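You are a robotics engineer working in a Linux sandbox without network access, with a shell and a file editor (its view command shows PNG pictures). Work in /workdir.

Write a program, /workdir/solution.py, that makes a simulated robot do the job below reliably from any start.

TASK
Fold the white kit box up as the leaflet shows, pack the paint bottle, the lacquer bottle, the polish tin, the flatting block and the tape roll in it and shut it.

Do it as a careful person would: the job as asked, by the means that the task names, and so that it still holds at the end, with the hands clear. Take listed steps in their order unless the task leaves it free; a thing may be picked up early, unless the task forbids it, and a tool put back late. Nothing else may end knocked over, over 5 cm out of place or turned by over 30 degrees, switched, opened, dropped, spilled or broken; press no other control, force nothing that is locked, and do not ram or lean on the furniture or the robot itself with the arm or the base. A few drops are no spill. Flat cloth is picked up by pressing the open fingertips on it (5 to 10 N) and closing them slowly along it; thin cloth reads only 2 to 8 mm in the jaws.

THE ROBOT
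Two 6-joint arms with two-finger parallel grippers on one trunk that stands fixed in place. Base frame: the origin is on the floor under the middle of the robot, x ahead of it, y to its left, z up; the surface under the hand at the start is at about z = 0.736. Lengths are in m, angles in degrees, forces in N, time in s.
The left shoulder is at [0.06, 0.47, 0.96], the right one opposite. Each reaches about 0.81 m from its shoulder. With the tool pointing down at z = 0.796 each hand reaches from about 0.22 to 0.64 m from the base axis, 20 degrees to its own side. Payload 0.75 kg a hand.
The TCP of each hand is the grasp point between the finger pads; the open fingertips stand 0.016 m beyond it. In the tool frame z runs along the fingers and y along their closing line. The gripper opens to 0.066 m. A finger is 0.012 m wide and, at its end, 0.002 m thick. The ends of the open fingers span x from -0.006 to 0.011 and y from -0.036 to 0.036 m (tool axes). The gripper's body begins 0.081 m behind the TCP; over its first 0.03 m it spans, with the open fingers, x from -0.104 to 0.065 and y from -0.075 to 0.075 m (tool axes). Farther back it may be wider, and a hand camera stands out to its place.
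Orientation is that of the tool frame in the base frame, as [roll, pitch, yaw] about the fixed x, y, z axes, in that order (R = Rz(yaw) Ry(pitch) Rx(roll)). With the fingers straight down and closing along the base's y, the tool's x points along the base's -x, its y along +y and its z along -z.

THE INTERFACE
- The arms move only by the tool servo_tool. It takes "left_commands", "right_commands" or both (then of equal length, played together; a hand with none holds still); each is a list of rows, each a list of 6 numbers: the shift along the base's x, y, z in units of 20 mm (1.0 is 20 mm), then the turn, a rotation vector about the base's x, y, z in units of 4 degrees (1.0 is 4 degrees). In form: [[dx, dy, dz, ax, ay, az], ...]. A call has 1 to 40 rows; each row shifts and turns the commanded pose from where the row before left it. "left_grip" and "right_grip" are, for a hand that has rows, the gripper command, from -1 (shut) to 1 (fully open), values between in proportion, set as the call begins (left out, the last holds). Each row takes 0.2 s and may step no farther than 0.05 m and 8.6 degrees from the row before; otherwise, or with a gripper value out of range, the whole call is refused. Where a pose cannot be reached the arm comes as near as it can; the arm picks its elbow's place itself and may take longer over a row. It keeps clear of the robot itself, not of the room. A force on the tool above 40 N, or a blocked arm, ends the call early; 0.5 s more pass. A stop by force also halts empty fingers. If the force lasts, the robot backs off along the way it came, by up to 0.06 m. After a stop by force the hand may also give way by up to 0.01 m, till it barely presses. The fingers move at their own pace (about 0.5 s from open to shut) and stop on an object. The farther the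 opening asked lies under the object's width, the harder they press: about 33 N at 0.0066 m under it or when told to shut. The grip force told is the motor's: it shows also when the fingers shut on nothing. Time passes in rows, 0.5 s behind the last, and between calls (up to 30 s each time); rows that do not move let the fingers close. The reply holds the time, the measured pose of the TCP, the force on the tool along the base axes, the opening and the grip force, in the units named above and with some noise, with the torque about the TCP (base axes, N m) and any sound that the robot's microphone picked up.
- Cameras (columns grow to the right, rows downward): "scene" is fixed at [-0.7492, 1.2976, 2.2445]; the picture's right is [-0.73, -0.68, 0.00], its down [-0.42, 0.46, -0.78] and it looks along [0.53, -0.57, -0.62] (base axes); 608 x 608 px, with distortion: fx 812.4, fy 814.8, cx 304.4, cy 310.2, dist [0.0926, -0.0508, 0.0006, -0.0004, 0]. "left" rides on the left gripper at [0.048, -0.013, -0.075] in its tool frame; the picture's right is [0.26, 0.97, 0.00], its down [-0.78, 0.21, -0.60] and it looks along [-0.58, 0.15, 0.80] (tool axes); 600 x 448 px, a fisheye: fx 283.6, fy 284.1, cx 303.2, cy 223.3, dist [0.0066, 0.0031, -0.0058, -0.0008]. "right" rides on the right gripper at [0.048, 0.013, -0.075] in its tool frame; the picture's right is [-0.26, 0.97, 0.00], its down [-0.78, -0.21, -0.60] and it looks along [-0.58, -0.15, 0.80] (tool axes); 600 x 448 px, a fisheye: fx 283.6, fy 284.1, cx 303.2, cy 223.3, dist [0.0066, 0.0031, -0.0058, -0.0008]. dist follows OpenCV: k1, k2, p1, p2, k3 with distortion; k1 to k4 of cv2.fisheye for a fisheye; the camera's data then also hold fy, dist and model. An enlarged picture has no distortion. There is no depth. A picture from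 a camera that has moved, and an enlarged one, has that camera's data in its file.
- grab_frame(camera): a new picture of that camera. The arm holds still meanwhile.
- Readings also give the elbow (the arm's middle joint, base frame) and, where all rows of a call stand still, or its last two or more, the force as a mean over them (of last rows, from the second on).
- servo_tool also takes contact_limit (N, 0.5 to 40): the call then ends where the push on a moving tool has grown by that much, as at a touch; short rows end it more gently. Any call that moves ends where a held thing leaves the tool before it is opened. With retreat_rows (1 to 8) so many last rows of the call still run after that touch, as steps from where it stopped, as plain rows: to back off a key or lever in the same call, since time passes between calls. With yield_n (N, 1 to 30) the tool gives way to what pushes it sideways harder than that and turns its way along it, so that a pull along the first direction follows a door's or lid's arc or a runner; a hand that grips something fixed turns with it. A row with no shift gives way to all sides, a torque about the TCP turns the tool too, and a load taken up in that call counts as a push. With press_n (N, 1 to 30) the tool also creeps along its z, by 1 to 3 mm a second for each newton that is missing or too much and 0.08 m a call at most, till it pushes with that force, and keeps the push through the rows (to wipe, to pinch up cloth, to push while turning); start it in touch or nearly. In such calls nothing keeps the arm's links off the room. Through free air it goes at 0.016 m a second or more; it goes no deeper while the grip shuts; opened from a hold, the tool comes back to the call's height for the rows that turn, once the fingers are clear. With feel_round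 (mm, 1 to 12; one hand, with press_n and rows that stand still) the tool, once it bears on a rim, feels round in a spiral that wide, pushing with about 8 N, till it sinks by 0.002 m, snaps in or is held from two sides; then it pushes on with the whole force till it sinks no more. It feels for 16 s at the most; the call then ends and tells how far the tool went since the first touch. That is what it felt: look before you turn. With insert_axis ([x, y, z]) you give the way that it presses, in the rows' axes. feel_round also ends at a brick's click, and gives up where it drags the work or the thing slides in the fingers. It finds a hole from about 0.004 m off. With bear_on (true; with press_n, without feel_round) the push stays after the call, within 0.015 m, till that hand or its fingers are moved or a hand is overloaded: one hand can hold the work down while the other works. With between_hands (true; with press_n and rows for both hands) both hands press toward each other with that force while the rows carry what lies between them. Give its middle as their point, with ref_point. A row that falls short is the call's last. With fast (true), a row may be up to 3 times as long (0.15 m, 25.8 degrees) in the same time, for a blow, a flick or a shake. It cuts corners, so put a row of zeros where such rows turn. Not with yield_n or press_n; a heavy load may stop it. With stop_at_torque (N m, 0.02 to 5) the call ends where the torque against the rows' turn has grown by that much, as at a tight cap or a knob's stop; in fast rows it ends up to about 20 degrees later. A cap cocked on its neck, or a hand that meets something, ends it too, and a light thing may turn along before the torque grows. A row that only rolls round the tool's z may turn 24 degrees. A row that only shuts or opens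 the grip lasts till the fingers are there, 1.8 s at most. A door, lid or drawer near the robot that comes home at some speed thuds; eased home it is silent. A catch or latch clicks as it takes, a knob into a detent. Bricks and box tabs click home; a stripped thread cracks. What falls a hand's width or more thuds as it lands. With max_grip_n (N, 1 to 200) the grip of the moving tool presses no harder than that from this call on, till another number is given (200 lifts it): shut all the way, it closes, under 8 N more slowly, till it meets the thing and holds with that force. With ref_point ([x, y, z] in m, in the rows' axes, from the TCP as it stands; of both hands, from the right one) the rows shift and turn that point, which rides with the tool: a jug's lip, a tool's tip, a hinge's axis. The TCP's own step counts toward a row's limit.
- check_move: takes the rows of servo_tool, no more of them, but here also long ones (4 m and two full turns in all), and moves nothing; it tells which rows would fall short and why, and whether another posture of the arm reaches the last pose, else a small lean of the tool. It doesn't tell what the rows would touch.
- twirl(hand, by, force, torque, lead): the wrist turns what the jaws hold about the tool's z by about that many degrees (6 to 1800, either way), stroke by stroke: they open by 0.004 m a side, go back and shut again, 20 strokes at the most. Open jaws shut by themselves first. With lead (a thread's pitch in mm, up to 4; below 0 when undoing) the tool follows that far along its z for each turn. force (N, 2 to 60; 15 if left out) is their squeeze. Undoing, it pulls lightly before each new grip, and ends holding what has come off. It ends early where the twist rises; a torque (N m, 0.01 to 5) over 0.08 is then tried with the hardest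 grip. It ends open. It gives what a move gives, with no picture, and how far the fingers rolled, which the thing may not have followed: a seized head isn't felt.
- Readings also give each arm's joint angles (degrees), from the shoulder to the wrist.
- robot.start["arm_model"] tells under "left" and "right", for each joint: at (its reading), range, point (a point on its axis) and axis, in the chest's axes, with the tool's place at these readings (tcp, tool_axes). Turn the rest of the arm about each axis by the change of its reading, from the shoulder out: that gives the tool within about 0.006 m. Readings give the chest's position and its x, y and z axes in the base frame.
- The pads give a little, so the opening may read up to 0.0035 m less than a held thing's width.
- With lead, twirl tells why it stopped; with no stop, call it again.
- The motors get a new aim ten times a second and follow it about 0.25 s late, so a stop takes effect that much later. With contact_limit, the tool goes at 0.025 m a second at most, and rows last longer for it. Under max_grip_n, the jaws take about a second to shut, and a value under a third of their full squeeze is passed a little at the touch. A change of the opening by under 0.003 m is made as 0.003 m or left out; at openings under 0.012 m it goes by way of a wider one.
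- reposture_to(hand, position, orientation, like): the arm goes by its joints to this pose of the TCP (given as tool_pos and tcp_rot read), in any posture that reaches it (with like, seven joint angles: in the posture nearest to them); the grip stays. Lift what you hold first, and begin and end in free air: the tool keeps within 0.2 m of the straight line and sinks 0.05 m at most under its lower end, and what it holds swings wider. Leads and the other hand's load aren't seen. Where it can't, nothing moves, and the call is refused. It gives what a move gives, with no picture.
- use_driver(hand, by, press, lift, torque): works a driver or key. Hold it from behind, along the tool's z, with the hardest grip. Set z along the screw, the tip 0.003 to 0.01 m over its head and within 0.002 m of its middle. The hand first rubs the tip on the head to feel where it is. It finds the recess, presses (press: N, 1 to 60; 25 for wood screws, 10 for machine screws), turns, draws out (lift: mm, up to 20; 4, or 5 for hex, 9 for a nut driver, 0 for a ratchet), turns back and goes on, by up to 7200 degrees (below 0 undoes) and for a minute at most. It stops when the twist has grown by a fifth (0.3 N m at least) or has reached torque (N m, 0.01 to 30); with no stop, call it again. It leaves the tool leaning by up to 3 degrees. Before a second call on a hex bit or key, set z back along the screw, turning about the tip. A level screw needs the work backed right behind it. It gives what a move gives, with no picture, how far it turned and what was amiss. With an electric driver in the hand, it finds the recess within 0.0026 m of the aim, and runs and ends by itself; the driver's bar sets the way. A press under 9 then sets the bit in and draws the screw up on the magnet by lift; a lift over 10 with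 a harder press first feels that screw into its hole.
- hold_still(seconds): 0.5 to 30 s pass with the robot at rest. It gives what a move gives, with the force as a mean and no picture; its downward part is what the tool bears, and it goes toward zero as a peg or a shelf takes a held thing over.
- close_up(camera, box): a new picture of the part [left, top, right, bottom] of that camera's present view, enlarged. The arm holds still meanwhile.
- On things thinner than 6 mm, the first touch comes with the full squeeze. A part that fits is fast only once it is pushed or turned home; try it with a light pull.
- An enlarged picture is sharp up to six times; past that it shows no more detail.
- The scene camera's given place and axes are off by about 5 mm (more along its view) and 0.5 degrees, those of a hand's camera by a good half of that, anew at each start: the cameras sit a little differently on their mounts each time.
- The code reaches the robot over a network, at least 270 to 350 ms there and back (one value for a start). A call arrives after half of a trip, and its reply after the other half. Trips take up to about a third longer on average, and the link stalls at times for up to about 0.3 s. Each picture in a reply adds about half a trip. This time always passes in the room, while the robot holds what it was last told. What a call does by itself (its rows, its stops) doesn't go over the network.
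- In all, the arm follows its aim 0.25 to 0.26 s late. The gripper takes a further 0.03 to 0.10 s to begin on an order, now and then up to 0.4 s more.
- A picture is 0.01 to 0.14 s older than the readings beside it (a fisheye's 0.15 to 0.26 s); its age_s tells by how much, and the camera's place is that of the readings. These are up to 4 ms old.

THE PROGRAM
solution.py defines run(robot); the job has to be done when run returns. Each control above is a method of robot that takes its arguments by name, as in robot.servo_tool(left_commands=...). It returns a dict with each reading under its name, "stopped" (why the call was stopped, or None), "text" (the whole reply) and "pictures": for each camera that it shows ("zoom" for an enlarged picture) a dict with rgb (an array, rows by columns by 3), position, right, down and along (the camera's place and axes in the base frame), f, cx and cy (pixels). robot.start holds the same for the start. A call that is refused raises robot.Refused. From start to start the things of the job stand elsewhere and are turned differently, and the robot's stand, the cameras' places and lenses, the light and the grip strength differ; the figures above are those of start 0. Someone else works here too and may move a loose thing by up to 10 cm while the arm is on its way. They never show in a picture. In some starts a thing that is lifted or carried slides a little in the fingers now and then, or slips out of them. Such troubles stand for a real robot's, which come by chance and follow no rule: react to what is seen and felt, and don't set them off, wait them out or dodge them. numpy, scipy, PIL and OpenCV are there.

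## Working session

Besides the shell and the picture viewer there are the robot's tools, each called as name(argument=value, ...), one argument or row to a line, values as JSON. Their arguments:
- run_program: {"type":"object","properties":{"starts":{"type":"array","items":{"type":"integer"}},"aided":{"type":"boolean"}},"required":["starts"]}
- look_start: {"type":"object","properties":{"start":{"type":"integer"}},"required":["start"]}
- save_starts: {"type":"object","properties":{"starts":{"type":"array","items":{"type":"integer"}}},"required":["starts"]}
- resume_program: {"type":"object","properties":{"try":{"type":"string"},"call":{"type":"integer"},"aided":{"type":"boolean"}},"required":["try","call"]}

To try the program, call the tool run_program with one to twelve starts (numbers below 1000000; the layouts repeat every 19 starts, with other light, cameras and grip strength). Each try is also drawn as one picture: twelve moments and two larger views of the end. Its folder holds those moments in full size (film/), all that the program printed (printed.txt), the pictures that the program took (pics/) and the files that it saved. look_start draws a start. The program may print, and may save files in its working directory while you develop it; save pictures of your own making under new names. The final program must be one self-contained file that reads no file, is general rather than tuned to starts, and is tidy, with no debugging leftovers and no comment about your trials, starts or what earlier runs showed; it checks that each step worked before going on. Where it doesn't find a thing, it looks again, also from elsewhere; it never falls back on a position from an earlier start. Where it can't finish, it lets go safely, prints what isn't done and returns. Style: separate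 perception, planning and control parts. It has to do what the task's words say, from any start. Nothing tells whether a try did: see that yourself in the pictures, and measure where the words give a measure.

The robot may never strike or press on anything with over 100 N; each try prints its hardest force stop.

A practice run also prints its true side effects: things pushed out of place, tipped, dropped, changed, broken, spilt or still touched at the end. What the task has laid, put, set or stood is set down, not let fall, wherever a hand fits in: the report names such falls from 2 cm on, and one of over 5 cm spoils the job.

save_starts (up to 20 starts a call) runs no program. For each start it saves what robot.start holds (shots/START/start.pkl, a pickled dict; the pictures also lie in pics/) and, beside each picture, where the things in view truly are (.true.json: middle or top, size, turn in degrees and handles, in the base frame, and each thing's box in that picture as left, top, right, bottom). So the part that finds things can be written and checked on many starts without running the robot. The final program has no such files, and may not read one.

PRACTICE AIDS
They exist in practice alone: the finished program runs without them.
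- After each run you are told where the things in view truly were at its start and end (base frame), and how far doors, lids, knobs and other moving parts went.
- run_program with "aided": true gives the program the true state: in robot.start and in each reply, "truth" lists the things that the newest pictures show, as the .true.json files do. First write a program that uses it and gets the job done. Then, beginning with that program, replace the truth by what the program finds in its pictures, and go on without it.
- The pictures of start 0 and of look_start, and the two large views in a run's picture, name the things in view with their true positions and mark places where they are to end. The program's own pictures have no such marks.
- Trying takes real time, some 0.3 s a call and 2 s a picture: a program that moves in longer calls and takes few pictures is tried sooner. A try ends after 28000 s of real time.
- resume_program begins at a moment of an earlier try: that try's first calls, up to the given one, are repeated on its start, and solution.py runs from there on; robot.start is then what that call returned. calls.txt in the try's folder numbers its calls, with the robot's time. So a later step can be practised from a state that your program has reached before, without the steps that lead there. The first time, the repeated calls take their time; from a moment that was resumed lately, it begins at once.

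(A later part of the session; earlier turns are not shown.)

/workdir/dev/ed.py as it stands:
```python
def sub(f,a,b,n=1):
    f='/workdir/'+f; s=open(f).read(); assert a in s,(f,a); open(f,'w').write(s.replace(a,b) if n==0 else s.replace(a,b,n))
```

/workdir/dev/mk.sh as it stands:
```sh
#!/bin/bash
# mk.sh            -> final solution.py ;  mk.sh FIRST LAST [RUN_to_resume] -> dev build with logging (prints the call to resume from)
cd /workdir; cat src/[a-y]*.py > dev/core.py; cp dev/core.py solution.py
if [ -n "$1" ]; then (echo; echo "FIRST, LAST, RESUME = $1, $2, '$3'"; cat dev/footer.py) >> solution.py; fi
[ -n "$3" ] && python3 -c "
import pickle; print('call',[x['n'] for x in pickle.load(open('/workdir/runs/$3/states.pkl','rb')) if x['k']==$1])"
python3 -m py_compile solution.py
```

run_program(
  starts=[6,8],
  aided=true,
)

```text
start 6: the program ran to its end; ended at 163 s after 79 calls; force stops 0; side effects: kit box is still touched; picture: runs/057_start6/film.png
truly, at the start (base frame, m): white kit box middle [0.39, -0.05, 0.742], turned 0.0 degrees; paint bottle middle [0.35, -0.336, 0.751], turned -85.0 degrees; white kit box inside top [0.39, -0.049, 0.743], turned 0.0 degrees; lacquer bottle middle [0.384, -0.455, 0.751], turned -91.0 degrees; polish tin middle [0.49, -0.34, 0.75], turned 131.0 degrees; flatting block middle [0.283, 0.336, 0.75], turned -37.0 degrees; tape roll middle [0.444, 0.369, 0.749], turned 100.0 degrees; white kit box back wall middle [0.39, 0.062, 0.742], turned to -0.0 degrees (shut 90.0, open 0.0); white kit box left back ear middle [0.268, 0.062, 0.742], turned to 0.0 degrees (shut 90.0, open 0.0); white kit box lid middle [0.39, 0.169, 0.742], turned to 0.0 degrees (shut 90.0, open 0.0); white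 kit box left lid wing middle [0.279, 0.172, 0.742], turned to 0.0 degrees (shut 90.0, open 0.0); white kit box left side middle [0.268, -0.05, 0.742], turned to 0.0 degrees (shut 90.0, open 0.0); white kit box right back ear middle [0.512, 0.061, 0.742], turned to 0.0 degrees (shut 90.0, open 0.0); white kit box right lid wing middle [0.502, 0.172, 0.742], turned to 0.0 degrees (shut 90.0, open 0.0); white kit box left front ear middle [0.268, -0.163, 0.742], turned to -0.0 degrees (shut 90.0, open 0.0); white kit box right side middle [0.512, -0.05, 0.742], turned to 0.0 degrees (shut 90.0, open 0.0)
truly, at the end (base frame, m): white kit box middle [0.402, -0.051, 0.742], turned -1.0 degrees; paint bottle middle [0.35, -0.336, 0.751], turned -85.0 degrees; white kit box inside top [0.402, -0.049, 0.743], turned -1.0 degrees; lacquer bottle middle [0.384, -0.455, 0.751], turned -91.0 degrees; polish tin middle [0.49, -0.34, 0.75], turned 131.0 degrees; flatting block middle [0.283, 0.336, 0.75], turned -37.0 degrees; tape roll middle [0.444, 0.369, 0.749], turned 100.0 degrees; white kit box left side middle [0.28, -0.049, 0.742], turned to 0.0 degrees (shut 90.0, open 0.0); white kit box back wall middle [0.404, 0.061, 0.742], turned to 0.0 degrees (shut 90.0, open 0.0); white kit box front wall middle [0.399, -0.163, 0.742], turned to 0.1 degrees (shut 90.0, open 0.0); white kit box left back ear middle [0.282, 0.063, 0.742], turned to 0.1 degrees (shut 90.0, open 0.0); white kit box left front ear middle [0.277, -0.161, 0.742], turned to 0.0 degrees (shut 90.0, open 0.0); white kit box wall top middle [0.399, -0.192, 0.742], turned to 0.1 degrees (shut 90.0, open 0.0); white kit box right front ear middle [0.519, -0.166, 0.752], turned to 0.0 degrees (shut 90.0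, open 0.0); white kit box inner wall middle [0.398, -0.221, 0.742], turned to -0.0 degrees (shut 90.0, open 0.0); white kit box right side middle [0.522, -0.054, 0.752], turned to 23.6 degrees (shut 90.0, open 0.0)
truly, parts that move: white kit box back wall turns from 90 (shut) to 0 (open) degrees: -0 at the start, -0 to -0 on the way, 0 at the end; white kit box left back ear turns from 90 (shut) to 0 (open) degrees: 0 at the start, 0 to 0.1 on the way, 0.1 at the end; white kit box lid turns from 90 (shut) to 0 (open) degrees: 0 at the start, 0 to 0 on the way, 0 at the end; white kit box left lid wing turns from 90 (shut) to 0 (open) degrees: 0 at the start, 0 to 0.1 on the way, 0.1 at the end; white kit box left side turns from 90 (shut) to 0 (open) degrees: 0 at the start, 0 to 0 on the way, 0 at the end; white kit box right back ear turns from 90 (shut) to 0 (open) degrees: 0 at the start, 0 to 0 on the way, 0 at the end; white kit box right lid wing turns from 90 (shut) to 0 (open) degrees: 0 at the start, 0 to 0 on the way, 0 at the end; white kit box left front ear turns from 90 (shut) to 0 (open) degrees: -0 at the start, -0 to -0 on the way, 0 at the end
CRASH able(role, lambda lean: leaf.bend(self.folds[name], angle, lean))
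                                            ~~~~~~~~~^^^^^^^^^^^^^^^^^^^^^^^^^^^^^^^
  File "solution.py", line 817, in bend
    there = [(length + 10, 4, Z * 0)] + [(arm, 6, Z * 0)] * (now < 45)
                                        ~~~~~~~~~~~~~~~~~~^~~~~~~~~~~~
TypeError: can't multiply sequence by non-int of type 'numpy.bool'

start 8: the program ran to its end; ended at 184 s after 92 calls; force stops 0; side effects: kit box is still touched; picture: runs/057_start8/film.png
truly, at the start (base frame, m): white kit box middle [0.488, -0.014, 0.734], turned 179.0 degrees; paint bottle middle [0.297, -0.326, 0.743], turned 13.0 degrees; white kit box inside top [0.488, -0.016, 0.735], turned 179.0 degrees; lacquer bottle middle [0.553, -0.424, 0.743], turned 93.0 degrees; polish tin middle [0.366, -0.42, 0.742], turned 127.0 degrees; flatting block middle [0.403, 0.297, 0.742], turned -30.0 degrees; tape roll middle [0.574, 0.3, 0.741], turned -81.0 degrees; white kit box right lid wing middle [0.372, -0.234, 0.734], turned to 0.0 degrees (shut 90.0, open 0.0); white kit box lid middle [0.484, -0.233, 0.734], turned to 0.0 degrees (shut 90.0, open 0.0); white kit box lid flap middle [0.482, -0.336, 0.734], turned to 0.0 degrees (shut 90.0, open 0.0); white kit box back wall middle [0.486, -0.126, 0.734], turned to -0.0 degrees (shut 90.0, open 0.0); white kit box right back ear middle [0.364, -0.123, 0.734], turned to 0.0 degrees (shut 90.0, open 0.0); white kit box right front ear middle [0.368, 0.101, 0.734], turned to -0.0 degrees (shut 90.0, open 0.0); white kit box left lid wing middle [0.595, -0.239, 0.734], turned to 0.0 degrees (shut 90.0, open 0.0); white kit box right side middle [0.366, -0.011, 0.734], turned to 0.0 degrees (shut 90.0, open 0.0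); white kit box front wall middle [0.49, 0.098, 0.734], turned to -0.0 degrees (shut 90.0, open 0.0)
truly, at the end (base frame, m): white kit box middle [0.411, 0.048, 0.734], turned -179.0 degrees; paint bottle middle [0.297, -0.326, 0.743], turned 13.0 degrees; white kit box inside top [0.411, 0.047, 0.735], turned -179.0 degrees; lacquer bottle middle [0.553, -0.424, 0.743], turned 93.0 degrees; polish tin middle [0.366, -0.42, 0.742], turned 127.0 degrees; flatting block middle [0.407, 0.359, 0.742], turned -30.0 degrees; tape roll middle [0.574, 0.3, 0.741], turned -81.0 degrees; white kit box right side middle [0.289, 0.047, 0.734], turned to 0.0 degrees (shut 90.0, open 0.0); white kit box back wall middle [0.412, -0.064, 0.734], turned to 0.0 degrees (shut 90.0, open 0.0); white kit box front wall middle [0.41, 0.161, 0.734], turned to -0.0 degrees (shut 90.0, open 0.0); white kit box right back ear middle [0.291, -0.065, 0.734], turned to 0.0 degrees (shut 90.0, open 0.0); white kit box right front ear middle [0.288, 0.159, 0.734], turned to 0.0 degrees (shut 90.0, open 0.0); white kit box wall top middle [0.409, 0.19, 0.734], turned to 0.1 degrees (shut 90.0, open 0.0); white kit box left front ear middle [0.531, 0.162, 0.737], turned to 0.0 degrees (shut 90.0, open 0.0); white kit box inner wall middle [0.409, 0.218, 0.734], turned to -0.0 degrees (shut 90.0, open 0.0); white kit box left side middle [0.533, 0.05, 0.737], turned to 8.1 degrees (shut 90.0, open 0.0)
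truly, parts that move: white kit box right lid wing turns from 90 (shut) to 0 (open) degrees: 0 at the start, 0 to 0 on the way, 0 at the end; white kit box lid turns from 90 (shut) to 0 (open) degrees: 0 at the start, 0 to 0 on the way, 0 at the end; white kit box lid flap turns from 90 (shut) to 0 (open) degrees: 0 at the start, 0 to 0 on the way, 0 at the end; white kit box back wall turns from 90 (shut) to 0 (open) degrees: -0 at the start, -0 to -0 on the way, 0 at the end; white kit box right back ear turns from 90 (shut) to 0 (open) degrees: 0 at the start, 0 to 0 on the way, 0 at the end; white kit box right front ear turns from 90 (shut) to 0 (open) degrees: -0 at the start, -0 to -0 on the way, 0 at the end; white kit box left lid wing turns from 90 (shut) to 0 (open) degrees: 0 at the start, 0 to 0 on the way, 0 at the end; white kit box right side turns from 90 (shut) to 0 (open) degrees: 0 at the start, 0 to 0 on the way, 0 at the end
CRASH able(role, lambda lean: leaf.bend(self.folds[name], angle, lean))
                                            ~~~~~~~~~^^^^^^^^^^^^^^^^^^^^^^^^^^^^^^^
  File "solution.py", line 817, in bend
    there = [(length + 10, 4, Z * 0)] + [(arm, 6, Z * 0)] * (now < 45)
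                                        ~~~~~~~~~~~~~~~~~~^~~~~~~~~~~~
TypeError: can't multiply sequence by non-int of type 'numpy.bool'
```

```bash
cd /workdir; for s in 6 8; do grep -v "^[0-9]* find_all" runs/057_start$s/log.txt | cut -c1-190 | head -42; done
```

```text
== 0 find the blank and the things call 0 t=0
3 survey/travel l[328 380 1030] e[-2 0 2] F[10 -3 1] w66 r[330 -380 1030] e[0 0 2] F[12 4 3] w66 | box=[390 -50 0 0] paint=[350 -336 751 -85 0] lacquer=[384 -455 751 -91 0] polish=[490 -340 
6 survey/travel l[431 381 1024] e[1 1 -4] F[-11 2 -4] w66 r[428 -381 1024] e[-2 -1 -4] F[-11 -2 -4] w66 |
9 survey/travel l[511 379 1026] e[1 -1 -2] F[-13 2 -4] w66 r[510 -379 1026] e[0 1 -2] F[-13 -2 -5] w66 |
ITEM paint bottle 1 ok [351.7 -336. 741.7] 274 0.95 d [1.7 -0. ] 0
ITEM lacquer bottle 1 ok [386.3 -455. 741.7] 268 0.89 d [2.3 0. ] 0
ITEM polish tin 1 ok [489.7 -340. 741.7] 0 0.84 d [-0.3 -0. ] 0
ITEM flatting block 1 ok [285.6 335.4 741.7] 142 0.91 d [2.6 -0.6] 0
ITEM tape roll 1 ok [445.7 368.2 741.7] 0 0.83 d [1.7 -0.8] 0
== 1 make room call 49 t=90
== 2 lay the blank out call 49 t=90
50 inspect/travel l[-1 171 89] e[-1 1 -1] F[-8 7 2] w66 r[0 -111 87] e[0 -1 -3] F[-8 -7 3] w66 |
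LOOK [51, 52] ok fit [97] [391.8 -49.5 -0.1] d[1.8 0.5 -0.1] 0.1s
53 lay_out/travel l[-2 171 5] e[-2 1 -3] F[-1 0 6] w0 r[0 -110 6] e[0 0 -2] F[3 1 5] w0 |
54 lay_out r[-1 -110 2] e[-1 0 -1] F[5 3 12] w0 |
55 lay_out l[-2 171 3] e[-2 1 0] F[1 -2 20] w0 |
56 lay_out/slide l[13 169 2] e[-5 0 -1] F[-14 10 18] w0 r[12 -111 2] e[-6 -1 -1] F[-15 -11 16] w0 | box=[404 -51 0 0]
57 inspect/travel l[-3 168 47] e[1 -2 0] F[4 -3 -8] w0 r[-4 -110 48] e[2 1 1] F[-1 -1 -8] w0 |
58 inspect/travel l[0 169 91] e[0 -1 1] F[0 -1 -7] w0 r[0 -109 91] e[0 1 1] F[-2 0 -8] w0 |
LOOK [59, 60] ok fit [94] [406.2 -50. -0.3] d[1.2 1. -0.3] 0.1s
== 3 fold side+ call 60 t=126
61 inspect/travel r[60 -149 129] e[0 1 -1] F[-12 -6 -1] w0 |
LOOK [62] ok fit [95] [406. -50. -0.2] d[1. 1. -0.2] s+=0(0?) 0.2s
63 pin/travel l[-40 -5 6] e[0 0 -2] F[-7 10 7] w0 |
64 pry/pin l[-39 -4 4] e[1 1 1] F[12 -16 20] w0 |
LOOK [65] ok fit [96] [406.6 -49.9 -0.2] d[1.6 1.1 -0.2] s+=-0(0) 0.2s
66 pry/travel r[125 -61 6] e[-4 -2 -4] F[-19 -12 5] w60 |
67 fold_leaf/pry r[116 -58 2] e[-2 2 0] F[32 12 -2] w61 |
68 fold_leaf/pry r[77 -49 30] e[-18 10 -8] F[19 14 -5] w60 |
69 fold_leaf/pry r[129 -57 36] e[-1 2 2] F[-24 -14 2] w60 |
70 inspect/travel r[129 -57 46] e[0 0 -1] F[-2 -2 -7] w60 |
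71 inspect/travel r[60 -149 131] e[0 1 1] F[14 7 -2] w60 |
LOOK [72] ok fit [94] [404.9 -49.7 -0.9] d[1.9 1.3 0.1] s+=0(0) 0.2s
73 pry/travel r[126 -60 10] e[-3 -1 0] F[-5 -4 4] w60 |
74 fold_leaf/pry r[117 -59 2] e[-1 0 0] F[30 10 -2] w61 |
75 fold_leaf/pry r[96 -60 42] e[1 -1 4] F[26 9 0] w61 | s+=54 box=[402 -51 -1 0]
76 fold_leaf/pry r[130 -60 35] e[0 -1 1] F[-22 -14 2] w60 | s+=24
77 inspect/travel r[130 -60 44] e[0 -1 -3] F[2 1 -7] w60 |
78 inspect/travel r[60 -150 132] e[0 0 2] F[13 7 -1] w60 |
LOOK [79] ok fit [93] [404. -50.5 -1.3] d[2. 0.5 -0.3] s+=23(24) 0.2s
Traceback (most recent call last): File "solution.py", line 1713, in run if not job.attempt(*steps[k]): print("FAILED", k, steps[k][0]); break ~~~~~~~~~~~^^^^^^^^^^^ File "solution.py", line
PRINT CRASH able(role, lambda lean: leaf.bend(self.folds[name], angle, lean)) ~~~~~~~~~^^^^^^^^^^^^^^^^^^^^^^^^^^^^^^^ File "solution.py", line 817, in bend there = [(length + 10, 4, Z * 0)]
== 0 find the blank and the things call 0 t=0
3 survey/travel l[329 379 1029] e[-1 -1 1] F[9 -4 3] w66 r[327 -379 1032] e[-3 1 4] F[11 4 3] w66 | box=[488 -14 -1 0] paint=[297 -326 743 13 0] lacquer=[553 -424 743 93 0] polish=[366 -420 
6 survey/travel l[430 381 1026] e[0 1 -2] F[-11 2 -5] w66 r[431 -381 1024] e[1 -1 -4] F[-11 -2 -5] w66 |
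9 survey/travel l[509 379 1028] e[-1 -1 0] F[-12 2 -4] w66 r[512 -381 1025] e[2 -1 -3] F[-13 -2 -5] w66 |
ITEM paint bottle 1 ok [298.6 -325.8 733.6] 12 0.96 d [1.6 0.2] -1
ITEM lacquer bottle 1 ok [552.9 -421.3 733.6] 94 0.78 d [-0.1 2.7] 2
ITEM polish tin 1 ok [366.6 -418.8 733.6] 0 0.82 d [0.6 1.2] 0
ITEM flatting block 1 ok [404.2 293.7 733.6] 150 0.86 d [1.2 -3.3] 0
ITEM tape roll 1 ok [574.9 300.6 733.6] 0 0.80 d [0.9 0.6] 0
== 1 make room call 49 t=88
50 approach/travel r[-133 319 171] e[0 1 -2] F[0 1 3] w66 |
51 approach/travel l[-93 -309 77] e[0 -3 -2] F[-8 5 2] w66 |
ITEM flatting block 52 ok [405.2 296.7 733.6] 150 0.91 d [2.2 -0.3] 0
53 transfer/travel l[-93 -311 36] e[-2 -1 0] F[3 -2 4] w56 |
54 clear_ground/transfer l[-92 -310 3] e[-1 -1 -2] F[2 0 4] w56 |
55 transfer/grip l[-93 -309 2] e[-1 0 -3] F[-1 1 4] w31 |
56 clear_ground/transfer l[-87 -373 29] e[1 0 1] F[11 -4 -5] w31 | flatting=[410 359 770 -30 1]
57 clear_ground/transfer l[-89 -373 2] e[-2 0 -3] F[0 -1 7] w31 | flatting=[407 359 742 -30 0]
58 transfer/grip l[-89 -373 2] e[-2 0 -3] F[3 -1 0] w40 |
59 clear_ground/transfer l[-86 -373 81] e[2 0 1] F[-1 0 -8] w40 |
60 transfer/grip l[-86 -373 81] e[2 0 1] F[3 -2 1] w66 |
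ITEM flatting block 61 ok [408. 360. 733.6] 150 0.93 d [1. 1.] 0
== 2 lay the blank out call 61 t=133
62 inspect/travel l[0 -110 86] e[0 0 -4] F[-13 9 1] w66 r[-2 170 86] e[-2 0 -4] F[-10 -6 2] w66 |
LOOK [63, 64] ok fit [98] [489.9 -14.8 -1.3] d[1.9 -0.8 -0.3] 0.1s
65 lay_out/travel l[-1 -110 6] e[-1 0 -2] F[0 0 3] w0 r[-3 171 7] e[-3 1 -1] F[2 2 4] w0 |
66 lay_out l[-2 -110 2] e[-2 0 -1] F[7 -5 14] w0 |
67 lay_out r[-3 171 2] e[-3 1 -1] F[-5 -4 16] w0 |
68 lay_out/slide l[-86 -174 3] e[-2 -1 0] F[10 -7 -2] w0 r[-77 112 2] e[1 5 -1] F[11 6 -1] w0 | box=[420 44 1 0]
69 inspect/travel l[-3 -111 47] e[-1 0 0] F[-2 1 -7] w0 r[2 174 48] e[1 0 1] F[1 1 -6] w0 |
70 inspect/travel l[-1 -110 91] e[-1 0 1] F[-2 0 -7] w0 r[1 170 91] e[1 0 1] F[-2 -2 -7] w0 |
LOOK [71, 72] ok fit [94] [422. 42.9 0.7] d[2. -1.1 -0.3] 0.1s
73 lay_out/travel l[-2 -111 5] e[-2 -1 -3] F[2 -2 4] w0 r[-2 170 7] e[-2 0 -1] F[3 2 4] w0 |
74 lay_out l[-2 -111 3] e[-2 -1 0] F[1 -2 13] w0 |
75 lay_out r[-2 171 2] e[-2 1 -1] F[3 3 11] w0 |
76 lay_out/slide l[-11 -117 3] e[0 0 0] F[10 -8 -2] w0 r[-12 167 2] e[2 4 -1] F[12 8 -2] w0 | box=[412 48 0 0]
77 inspect/travel l[2 -108 48] e[2 2 1] F[-1 2 -8] w0 r[4 175 50] e[2 0 3] F[-2 -1 -7] w0 |
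78 inspect/travel l[0 -109 92] e[0 1 2] F[-2 1 -7] w0 r[1 169 91] e[1 -1 1] F[-1 -2 -7] w0 |
LOOK [79, 80] ok fit [95] [413.9 47.2 0.4] d[1.9 -0.8 0.4] 0.1s
== 3 fold side+ call 80 t=162
81 inspect/travel l[58 -150 129] e[-2 0 -1] F[-11 5 0] w0 |
LOOK [82] ok fit [90] [414.2 47.2 0.2] d[2.2 -0.8 0.2] s+=-0(0?) 0.2s
```

```bash
cd /workdir && PYTHONPATH=dev python3 - <<'EOF'
from ed import sub
sub('src/c1_fold.py','[(length + 10, 4, Z * 0)] + [(arm, 6, Z * 0)] * (now < 45)','[(length + 10, 4, Z * 0)] + ([(arm, 6, Z * 0)] if now < 45 else [])')
EOF
dev/mk.sh 0 99
```

```text
(no output)
```

run_program(
  starts=[6,8,1],
  aided=true,
)

```text
start 6: the program ran to its end; ended at 575 s after 230 calls; force stops 0; side effects: none; picture: runs/058_start6/film.png
truly, at the start (base frame, m): white kit box middle [0.39, -0.05, 0.742], turned 0.0 degrees; paint bottle middle [0.35, -0.336, 0.751], turned -85.0 degrees; white kit box inside top [0.39, -0.049, 0.743], turned 0.0 degrees; lacquer bottle middle [0.384, -0.455, 0.751], turned -91.0 degrees; polish tin middle [0.49, -0.34, 0.75], turned 131.0 degrees; flatting block middle [0.283, 0.336, 0.75], turned -37.0 degrees; tape roll middle [0.444, 0.369, 0.749], turned 100.0 degrees; white kit box back wall middle [0.39, 0.062, 0.742], turned to -0.0 degrees (shut 90.0, open 0.0); white kit box left back ear middle [0.268, 0.062, 0.742], turned to 0.0 degrees (shut 90.0, open 0.0); white kit box lid middle [0.39, 0.169, 0.742], turned to 0.0 degrees (shut 90.0, open 0.0); white kit box left lid wing middle [0.279, 0.172, 0.742], turned to 0.0 degrees (shut 90.0, open 0.0); white kit box left side middle [0.268, -0.05, 0.742], turned to 0.0 degrees (shut 90.0, open 0.0); white kit box right back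 ear middle [0.512, 0.061, 0.742], turned to 0.0 degrees (shut 90.0, open 0.0); white kit box right lid wing middle [0.502, 0.172, 0.742], turned to 0.0 degrees (shut 90.0, open 0.0); white kit box left front ear middle [0.268, -0.163, 0.742], turned to -0.0 degrees (shut 90.0, open 0.0); white kit box right side middle [0.512, -0.05, 0.742], turned to 0.0 degrees (shut 90.0, open 0.0)
truly, at the end (base frame, m): white kit box middle [0.395, -0.22, 0.754], turned 82.0 degrees; paint bottle middle [0.35, -0.336, 0.751], turned -85.0 degrees; white kit box inside top [0.393, -0.219, 0.756], turned 82.0 degrees; lacquer bottle middle [0.384, -0.455, 0.751], turned -91.0 degrees; polish tin middle [0.49, -0.34, 0.75], turned 131.0 degrees; flatting block middle [0.283, 0.336, 0.75], turned -37.0 degrees; tape roll middle [0.444, 0.369, 0.749], turned 100.0 degrees; white kit box left side middle [0.382, -0.315, 0.791], turned to 83.1 degrees (shut 90.0, open 0.0); white kit box left back ear middle [0.302, -0.276, 0.793], turned to 86.5 degrees (shut 90.0, open 0.0); white kit box left front ear middle [0.47, -0.297, 0.789], turned to 88.4 degrees (shut 90.0, open 0.0); white kit box inner wall middle [0.496, -0.227, 0.813], turned to 66.2 degrees (shut 90.0, open 0.0); white kit box back wall middle [0.283, -0.205, 0.756], turned to -0.7 degrees (shut 90.0, open 0.0); white kit box wall top middle [0.514, -0.231, 0.795], turned to 26.2 degrees (shut 90.0, open 0.0); white kit box front wall middle [0.497, -0.231, 0.772], turned to 51.1 degrees (shut 90.0, open 0.0); white kit box left lid wing middle [0.159, -0.301, 0.768], turned to 0.0 degrees (shut 90.0, open 0.0); white kit box right back ear middle [0.321, -0.134, 0.778], turned to 87.3 degrees (shut 90.0, open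 0.0)
truly, parts that move: white kit box back wall turns from 90 (shut) to 0 (open) degrees: -0 at the start, -0.7 to 0.1 on the way, -0.7 at the end; white kit box left back ear turns from 90 (shut) to 0 (open) degrees: 0 at the start, -0.6 to 146.4 on the way, 86.5 at the end; white kit box lid turns from 90 (shut) to 0 (open) degrees: 0 at the start, 0 to 3.6 on the way, 3.6 at the end; white kit box left lid wing turns from 90 (shut) to 0 (open) degrees: 0 at the start, 0 to 0 on the way, 0 at the end; white kit box left side turns from 90 (shut) to 0 (open) degrees: 0 at the start, 0 to 138.7 on the way, 83.1 at the end; white kit box right back ear turns from 90 (shut) to 0 (open) degrees: 0 at the start, -1.3 to 148.2 on the way, 87.3 at the end; white kit box right lid wing turns from 90 (shut) to 0 (open) degrees: 0 at the start, 0 to 0 on the way, 0 at the end; white kit box left front ear turns from 90 (shut) to 0 (open) degrees: -0 at the start, -8.5 to 149.5 on the way, 88.4 at the end
lock the front wall: the box isn't seen as expected
lock the front wall: the box isn't seen as expected
lock the front wall: the box isn't seen as expected
lock the front wall: the box isn't seen as expected
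FAILED 9 lock the front wall

start 8: the program ran to its end; ended at 813 s after 328 calls; force stops 0; side effects: none; picture: runs/058_start8/film.png
truly, at the start (base frame, m): white kit box middle [0.488, -0.014, 0.734], turned 179.0 degrees; paint bottle middle [0.297, -0.326, 0.743], turned 13.0 degrees; white kit box inside top [0.488, -0.016, 0.735], turned 179.0 degrees; lacquer bottle middle [0.553, -0.424, 0.743], turned 93.0 degrees; polish tin middle [0.366, -0.42, 0.742], turned 127.0 degrees; flatting block middle [0.403, 0.297, 0.742], turned -30.0 degrees; tape roll middle [0.574, 0.3, 0.741], turned -81.0 degrees; white kit box right lid wing middle [0.372, -0.234, 0.734], turned to 0.0 degrees (shut 90.0, open 0.0); white kit box lid middle [0.484, -0.233, 0.734], turned to 0.0 degrees (shut 90.0, open 0.0); white kit box lid flap middle [0.482, -0.336, 0.734], turned to 0.0 degrees (shut 90.0, open 0.0); white kit box back wall middle [0.486, -0.126, 0.734], turned to -0.0 degrees (shut 90.0, open 0.0); white kit box right back ear middle [0.364, -0.123, 0.734], turned to 0.0 degrees (shut 90.0, open 0.0); white kit box right front ear middle [0.368, 0.101, 0.734], turned to -0.0 degrees (shut 90.0, open 0.0); white kit box left lid wing middle [0.595, -0.239, 0.734], turned to 0.0 degrees (shut 90.0, open 0.0); white kit box right side middle [0.366, -0.011, 0.734], turned to 0.0 degrees (shut 90.0, open 0.0); white kit box front wall middle [0.49, 0.098, 0.734], turned to -0.0 degrees (shut 90.0, open 0.0)
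truly, at the end (base frame, m): white kit box middle [0.477, 0.104, 0.734], turned -149.0 degrees; paint bottle middle [0.297, -0.326, 0.743], turned 13.0 degrees; white kit box inside top [0.478, 0.102, 0.735], turned -149.0 degrees; lacquer bottle middle [0.553, -0.424, 0.743], turned 93.0 degrees; polish tin middle [0.366, -0.42, 0.742], turned 127.0 degrees; flatting block middle [0.398, 0.358, 0.742], turned -30.0 degrees; tape roll middle [0.574, 0.3, 0.741], turned -81.0 degrees; white kit box inner wall middle [0.407, 0.222, 0.778], turned to 33.0 degrees (shut 90.0, open 0.0); white kit box wall top middle [0.407, 0.222, 0.75], turned to 45.3 degrees (shut 90.0, open 0.0); white kit box front wall middle [0.42, 0.2, 0.74], turned to 15.1 degrees (shut 90.0, open 0.0); white kit box left front ear middle [0.496, 0.214, 0.764], turned to 86.3 degrees (shut 90.0, open 0.0); white kit box right front ear middle [0.371, 0.139, 0.765], turned to 89.4 degrees (shut 90.0, open 0.0); white kit box right lid wing middle [0.493, -0.145, 0.734], turned to 0.1 degrees (shut 90.0, open 0.0); white kit box left side middle [0.564, 0.155, 0.759], turned to 79.5 degrees (shut 90.0, open 0.0); white kit box right side middle [0.389, 0.052, 0.759], turned to 78.4 degrees (shut 90.0, open 0.0); white kit box right back ear middle [0.456, -0.007, 0.765], turned to 87.0 degrees (shut 90.0, open 0.0)
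truly, parts that move: white kit box right lid wing turns from 90 (shut) to 0 (open) degrees: 0 at the start, 0 to 0.1 on the way, 0.1 at the end; white kit box lid turns from 90 (shut) to 0 (open) degrees: 0 at the start, 0 to 0 on the way, 0 at the end; white kit box lid flap turns from 90 (shut) to 0 (open) degrees: 0 at the start, 0 to 0.4 on the way, 0.4 at the end; white kit box back wall turns from 90 (shut) to 0 (open) degrees: -0 at the start, -3 to 0.3 on the way, -0 at the end; white kit box right back ear turns from 90 (shut) to 0 (open) degrees: 0 at the start, -0.4 to 146.3 on the way, 87 at the end; white kit box right front ear turns from 90 (shut) to 0 (open) degrees: -0 at the start, -14.5 to 149.8 on the way, 89.4 at the end; white kit box left lid wing turns from 90 (shut) to 0 (open) degrees: 0 at the start, 0 to 0 on the way, 0 at the end; white kit box right side turns from 90 (shut) to 0 (open) degrees: 0 at the start, 0 to 141.5 on the way, 78.4 at the end
lock the front wall: the tabs aren't home
lock the front wall: the tabs aren't home
lock the front wall: the tabs aren't home
lock the front wall: the tabs aren't home
FAILED 9 lock the front wall

start 1: the program ran to its end; ended at 544 s after 209 calls; force stops 0; side effects: none; picture: runs/058_start1/film.png
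truly, at the start (base frame, m): white kit box middle [0.43, -0.096, 0.747], turned 14.0 degrees; paint bottle middle [0.547, -0.428, 0.757], turned 160.0 degrees; white kit box inside top [0.43, -0.095, 0.749], turned 14.0 degrees; lacquer bottle middle [0.48, -0.359, 0.757], turned 2.0 degrees; polish tin middle [0.674, -0.299, 0.756], turned 50.0 degrees; flatting block middle [0.308, 0.335, 0.756], turned 126.0 degrees; tape roll middle [0.427, 0.452, 0.755], turned 109.0 degrees; white kit box left front ear middle [0.338, -0.234, 0.747], turned to -0.0 degrees (shut 90.0, open 0.0); white kit box inner wall middle [0.47, -0.261, 0.747], turned to -0.0 degrees (shut 90.0, open 0.0); white kit box wall top middle [0.463, -0.233, 0.747], turned to -0.0 degrees (shut 90.0, open 0.0); white kit box front wall middle [0.456, -0.205, 0.747], turned to -0.0 degrees (shut 90.0, open 0.0); white kit box lid middle [0.378, 0.117, 0.747], turned to 0.0 degrees (shut 90.0, open 0.0); white kit box left lid wing middle [0.269, 0.094, 0.747], turned to 0.0 degrees (shut 90.0, open 0.0); white kit box lid flap middle [0.354, 0.216, 0.747], turned to 0.0 degrees (shut 90.0, open 0.0); white kit box back wall middle [0.403, 0.013, 0.747], turned to -0.0 degrees (shut 90.0, open 0.0); white kit box left side middle [0.311, -0.125, 0.747], turned to 0.0 degrees (shut 90.0, open 0.0)
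truly, at the end (base frame, m): white kit box middle [0.406, -0.227, 0.748], turned 83.0 degrees; paint bottle middle [0.547, -0.428, 0.757], turned 160.0 degrees; white kit box inside top [0.404, -0.226, 0.749], turned 83.0 degrees; lacquer bottle middle [0.48, -0.359, 0.757], turned 2.0 degrees; polish tin middle [0.674, -0.299, 0.756], turned 50.0 degrees; flatting block middle [0.308, 0.335, 0.756], turned 126.0 degrees; tape roll middle [0.427, 0.452, 0.755], turned 109.0 degrees; white kit box left side middle [0.393, -0.325, 0.773], turned to 84.4 degrees (shut 90.0, open 0.0); white kit box left back ear middle [0.313, -0.286, 0.776], turned to 86.6 degrees (shut 90.0, open 0.0); white kit box left front ear middle [0.48, -0.307, 0.776], turned to 88.4 degrees (shut 90.0, open 0.0); white kit box inner wall middle [0.505, -0.24, 0.809], turned to 63.3 degrees (shut 90.0, open 0.0); white kit box back wall middle [0.295, -0.212, 0.747], turned to -1.3 degrees (shut 90.0, open 0.0); white kit box front wall middle [0.508, -0.24, 0.768], turned to 51.2 degrees (shut 90.0, open 0.0); white kit box right back ear middle [0.332, -0.144, 0.778], turned to 88.8 degrees (shut 90.0, open 0.0); white kit box left lid wing middle [0.171, -0.309, 0.742], turned to 0.0 degrees (shut 90.0, open 0.0); white kit box right side middle [0.419, -0.127, 0.774], turned to 81.0 degrees (shut 90.0, open 0.0)
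truly, parts that move: white kit box left front ear turns from 90 (shut) to 0 (open) degrees: -0 at the start, -13.1 to 150.7 on the way, 88.4 at the end; white kit box inner wall turns from 90 (shut) to 0 (open) degrees: -0 at the start, -0 to 110.8 on the way, 63.3 at the end; white kit box wall top turns from 90 (shut) to 0 (open) degrees: -0 at the start, -0 to 51.5 on the way, 27.7 at the end; white kit box front wall turns from 90 (shut) to 0 (open) degrees: -0 at the start, -0 to 91.7 on the way, 51.2 at the end; white kit box lid turns from 90 (shut) to 0 (open) degrees: 0 at the start, 0 to 3.7 on the way, 3.7 at the end; white kit box left lid wing turns from 90 (shut) to 0 (open) degrees: 0 at the start, 0 to 0 on the way, 0 at the end; white kit box lid flap turns from 90 (shut) to 0 (open) degrees: 0 at the start, 0 to 0 on the way, 0 at the end; white kit box back wall turns from 90 (shut) to 0 (open) degrees: -0 at the start, -1.3 to 0.1 on the way, -1.3 at the end
lock the front wall: the box isn't seen as expected
lock the front wall: the box isn't seen as expected
lock the front wall: the box isn't seen as expected
lock the front wall: the box isn't seen as expected
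FAILED 9 lock the front wall
```

```bash
cd /workdir; cat > dev/step.sh <<'EOF'
#!/bin/bash
# step.sh RUN K [N] : the log of step K (first N lines), without plain travels
awk -v k=$2 '/^== /{f=($2==k)} f' /workdir/runs/$1/log.txt | grep -v -E "/travel .*\|$" | sed -E 's/ [0-9.]+s$//' | cut -c1-${W:-200} | head -${3:-60}
EOF
chmod +x dev/step.sh; dev/step.sh 058_start6 9 30; echo; dev/step.sh 058_start8 9 24; grep -h "^==" runs/058_start1/log.txt | tr '\n' ' '
```

```text
== 9 lock the front wall call 158 t=404
LOOK [161] ok fit [101] [417.6 -42.8 -1.6] d[1.6 0.2 0.4] rim=1(0)
163 pry/pin l[-1 64 4] e[-1 0 1] F[9 -10 24] w0 |
LOOK [164] ok fit [99] [417.8 -43.1 -1.6] d[1.8 -0.1 0.4] rim=1(0)
166 roll_front_wall/pry r[3 -168 0] e[-3 2 0] F[-8 -12 10] w51 |
167 roll_front_wall/pry r[7 -141 47] e[1 3 3] F[-2 -10 -3] w52 | rim=34 inner=26 box=[417 -41 -1 0]
168 roll_front_wall/pry r[5 -180 39] e[-1 2 0] F[12 8 -6] w50 | rim=12 inner=8
LOOK [171] ok fit [93] [419.6 -41.1 -0.8] d[2.6 -0.1 0.2] rim=19(12)
173 roll_front_wall r[47 -32 82] e[2 -4 4] F[-15 -16 9] w51 | front=92 rim=26 inner=41 fe+=96
174 roll_front_wall r[45 -42 65] e[0 27 22] F[10 21 15] w47 | front=87 rim=19 inner=89 s+=81 fe+=89
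175 roll_front_wall r[42 -42 54] e[-3 25 20] F[-9 8 13] w47 | rim=17 inner=102 s-=82 box=[415 -44 -2 0]
176 roll_front_wall r[42 -49 42] e[-3 21 16] F[-8 2 12] w37 | front=89 rim=27 inner=108 s+=84 s-=84
177 roll_front_wall r[42 -56 36] e[-3 19 17] F[-13 0 16] w28 | rim=35 inner=111
178 roll_front_wall r[42 -73 32] e[-3 10 15] F[10 16 8] w0 | rim=42 s+=86 s-=86
179 roll_front_wall/travel l[-2 62 72] e[1 0 -2] F[-1 -2 -7] w0 | inner=112
181 roll_front_wall l[-62 -65 21] e[-7 16 -32] F[3 -2 8] w0 | rim=49 inner=108 box=[414 -45 -1 2]
182 roll_front_wall/grip r[42 -75 32] e[-3 8 15] F[6 11 9] w0 |
183 roll_front_wall/grip r[42 -75 32] e[-3 8 15] F[3 7 9] w34 | box=[414 -63 -1 2]
184 roll_front_wall/grip r[47 -81 32] e[2 2 15] F[6 6 6] w0 | inner=105 fe+=92 fe-=92 box=[417 -56 0 0]
185 roll_front_wall/grip r[46 -80 32] e[1 3 15] F[3 4 8] w34 | inner=108 fe+=90 fe-=90 box=[417 -70 0 0]
186 roll_front_wall/grip r[49 -84 32] e[4 -1 15] F[0 -1 8] w0 | front=91 inner=102 fe+=92 fe-=92 box=[418 -61 1 0]
187 roll_front_wall/grip r[48 -83 32] e[3 0 15] F[-5 -4 5] w34 | front=89 inner=105 fe+=90 fe-=90 box=[417 -75 1 0]
188 roll_front_wall/grip r[49 -85 33] e[4 -2 16] F[2 0 8] w0 | front=91 inner=101 fe+=92 fe-=92 box=[418 -62 1 0]
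189 roll_front_wall/grip r[48 -83 33] e[3 0 16] F[-3 -2 6] w34 | front=89 inner=104 fe+=90 fe-=90 box=[417 -76 1 0]
190 roll_front_wall/grip r[49 -84 33] e[4 -1 16] F[-5 -5 5] w0 | front=90 rim=47 fe+=92 fe-=92 box=[418 -61 1 0]
191 roll_front_wall/grip r[48 -83 33] e[3 0 16] F[-8 -6 5] w34 | front=89 fe+=90 fe-=90 box=[417 -75 1 0]
192 roll_front_wall/grip r[49 -84 33] e[4 -1 16] F[-6 -6 6] w0 | front=91 fe+=92 fe-=92 box=[418 -61 1 0]
193 roll_front_wall/grip r[48 -83 33] e[3 0 16] F[-8 -6 5] w34 | front=89 inner=106 fe+=90 fe-=90 box=[417 -76 1 0]
194 roll_front_wall/grip r[49 -84 33] e[4 -1 16] F[1 0 7] w0 | front=91 inner=102 fe+=92 fe-=92 box=[418 -62 1 0]
195 roll_front_wall/grip r[48 -83 33] e[3 0 16] F[-3 -2 6] w34 | front=89 inner=105 fe+=90 fe-=90 box=[417 -76 1 0]

== 9 lock the front wall call 160 t=401
LOOK [163] ok fit [99] [419.7 43.1 0.4] d[1.7 0.1 -0.6] rim=1(0)
165 pry/pin r[-2 63 4] e[-2 -1 1] F[11 14 22] w0 |
LOOK [166] ok fit [100] [419.9 43.2 0.4] d[1.9 0.2 -0.6] rim=1(0)
168 roll_front_wall/pry l[4 -168 0] e[-2 1 0] F[-7 13 11] w52 |
169 roll_front_wall/pry l[8 -139 49] e[2 5 5] F[0 7 -4] w52 | rim=46 inner=15 box=[420 41 0 0]
170 roll_front_wall/pry l[7 -180 40] e[1 1 1] F[11 -8 -4] w50 | rim=19 inner=1
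LOOK [173] ok fit [92] [422. 40.4 -0.4] d[2. -0.6 -0.4] rim=20(19)
175 roll_front_wall l[48 -28 82] e[3 0 5] F[-10 10 7] w53 | front=93 rim=50 inner=13 s+=80 fe+=104
176 roll_front_wall l[47 -47 65] e[2 21 22] F[14 -19 19] w45 | front=72 rim=92 inner=16 s+=90 fe+=94 s-=90
177 roll_front_wall l[47 -47 59] e[2 20 25] F[-10 0 19] w47 |
178 roll_front_wall l[47 -50 55] e[2 19 29] F[-14 5 23] w37 |
179 roll_front_wall l[48 -55 52] e[3 20 33] F[-15 7 27] w27 | rim=90 inner=18
180 roll_front_wall l[48 -68 51] e[3 15 34] F[2 -7 20] w0 | rim=89 inner=21
183 roll_front_wall r[-55 -81 54] e[0 0 1] F[8 17 25] w0 | rim=84 inner=27
184 roll_front_wall/grip l[48 -68 49] e[3 15 32] F[1 -7 16] w0 | front=74 rim=79 inner=35
185 roll_front_wall/grip l[48 -66 49] e[3 17 32] F[-5 -2 14] w32 | rim=73 inner=44 box=[430 51 7 0]
186 roll_front_wall/grip l[51 -75 43] e[6 8 26] F[2 -4 13] w0 | front=78 rim=60 inner=63
187 roll_front_wall/grip l[49 -72 43] e[4 11 26] F[-5 2 0] w34 | inner=65 box=[438 61 14 0]
188 roll_front_wall/grip l[51 -74 44] e[6 9 27] F[-2 0 0] w0 | front=80 rim=63 inner=62 fe+=90
189 roll_front_wall/grip l[51 -74 44] e[6 9 27] F[0 0 0] w34 | rim=64 inner=60
190 roll_front_wall/grip l[51 -74 43] e[6 9 26] F[7 -6 0] w0 | rim=66
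191 roll_front_wall/grip l[51 -74 43] e[6 9 26] F[1 -1 -1] w34 |
192 roll_front_wall/grip l[51 -74 43] e[6 9 26] F[0 0 -1] w0 | front=82 rim=68 inner=59
== 0 find the blank and the things call 0 t=0 == 1 make room call 49 t=91 == 2 lay the blank out call 49 t=91 == 3 fold side+ call 60 t=129 == 4 fold side- call 78 t=180 == 5 fold front ear- call 97 t=234 == 6 fold front ear+ call 109 t=271 == 7 fold back ear- call 117 t=301 == 8 fold back ear+ call 129 t=338 == 9 lock the front wall call 137 t=367 == END t=544 
```

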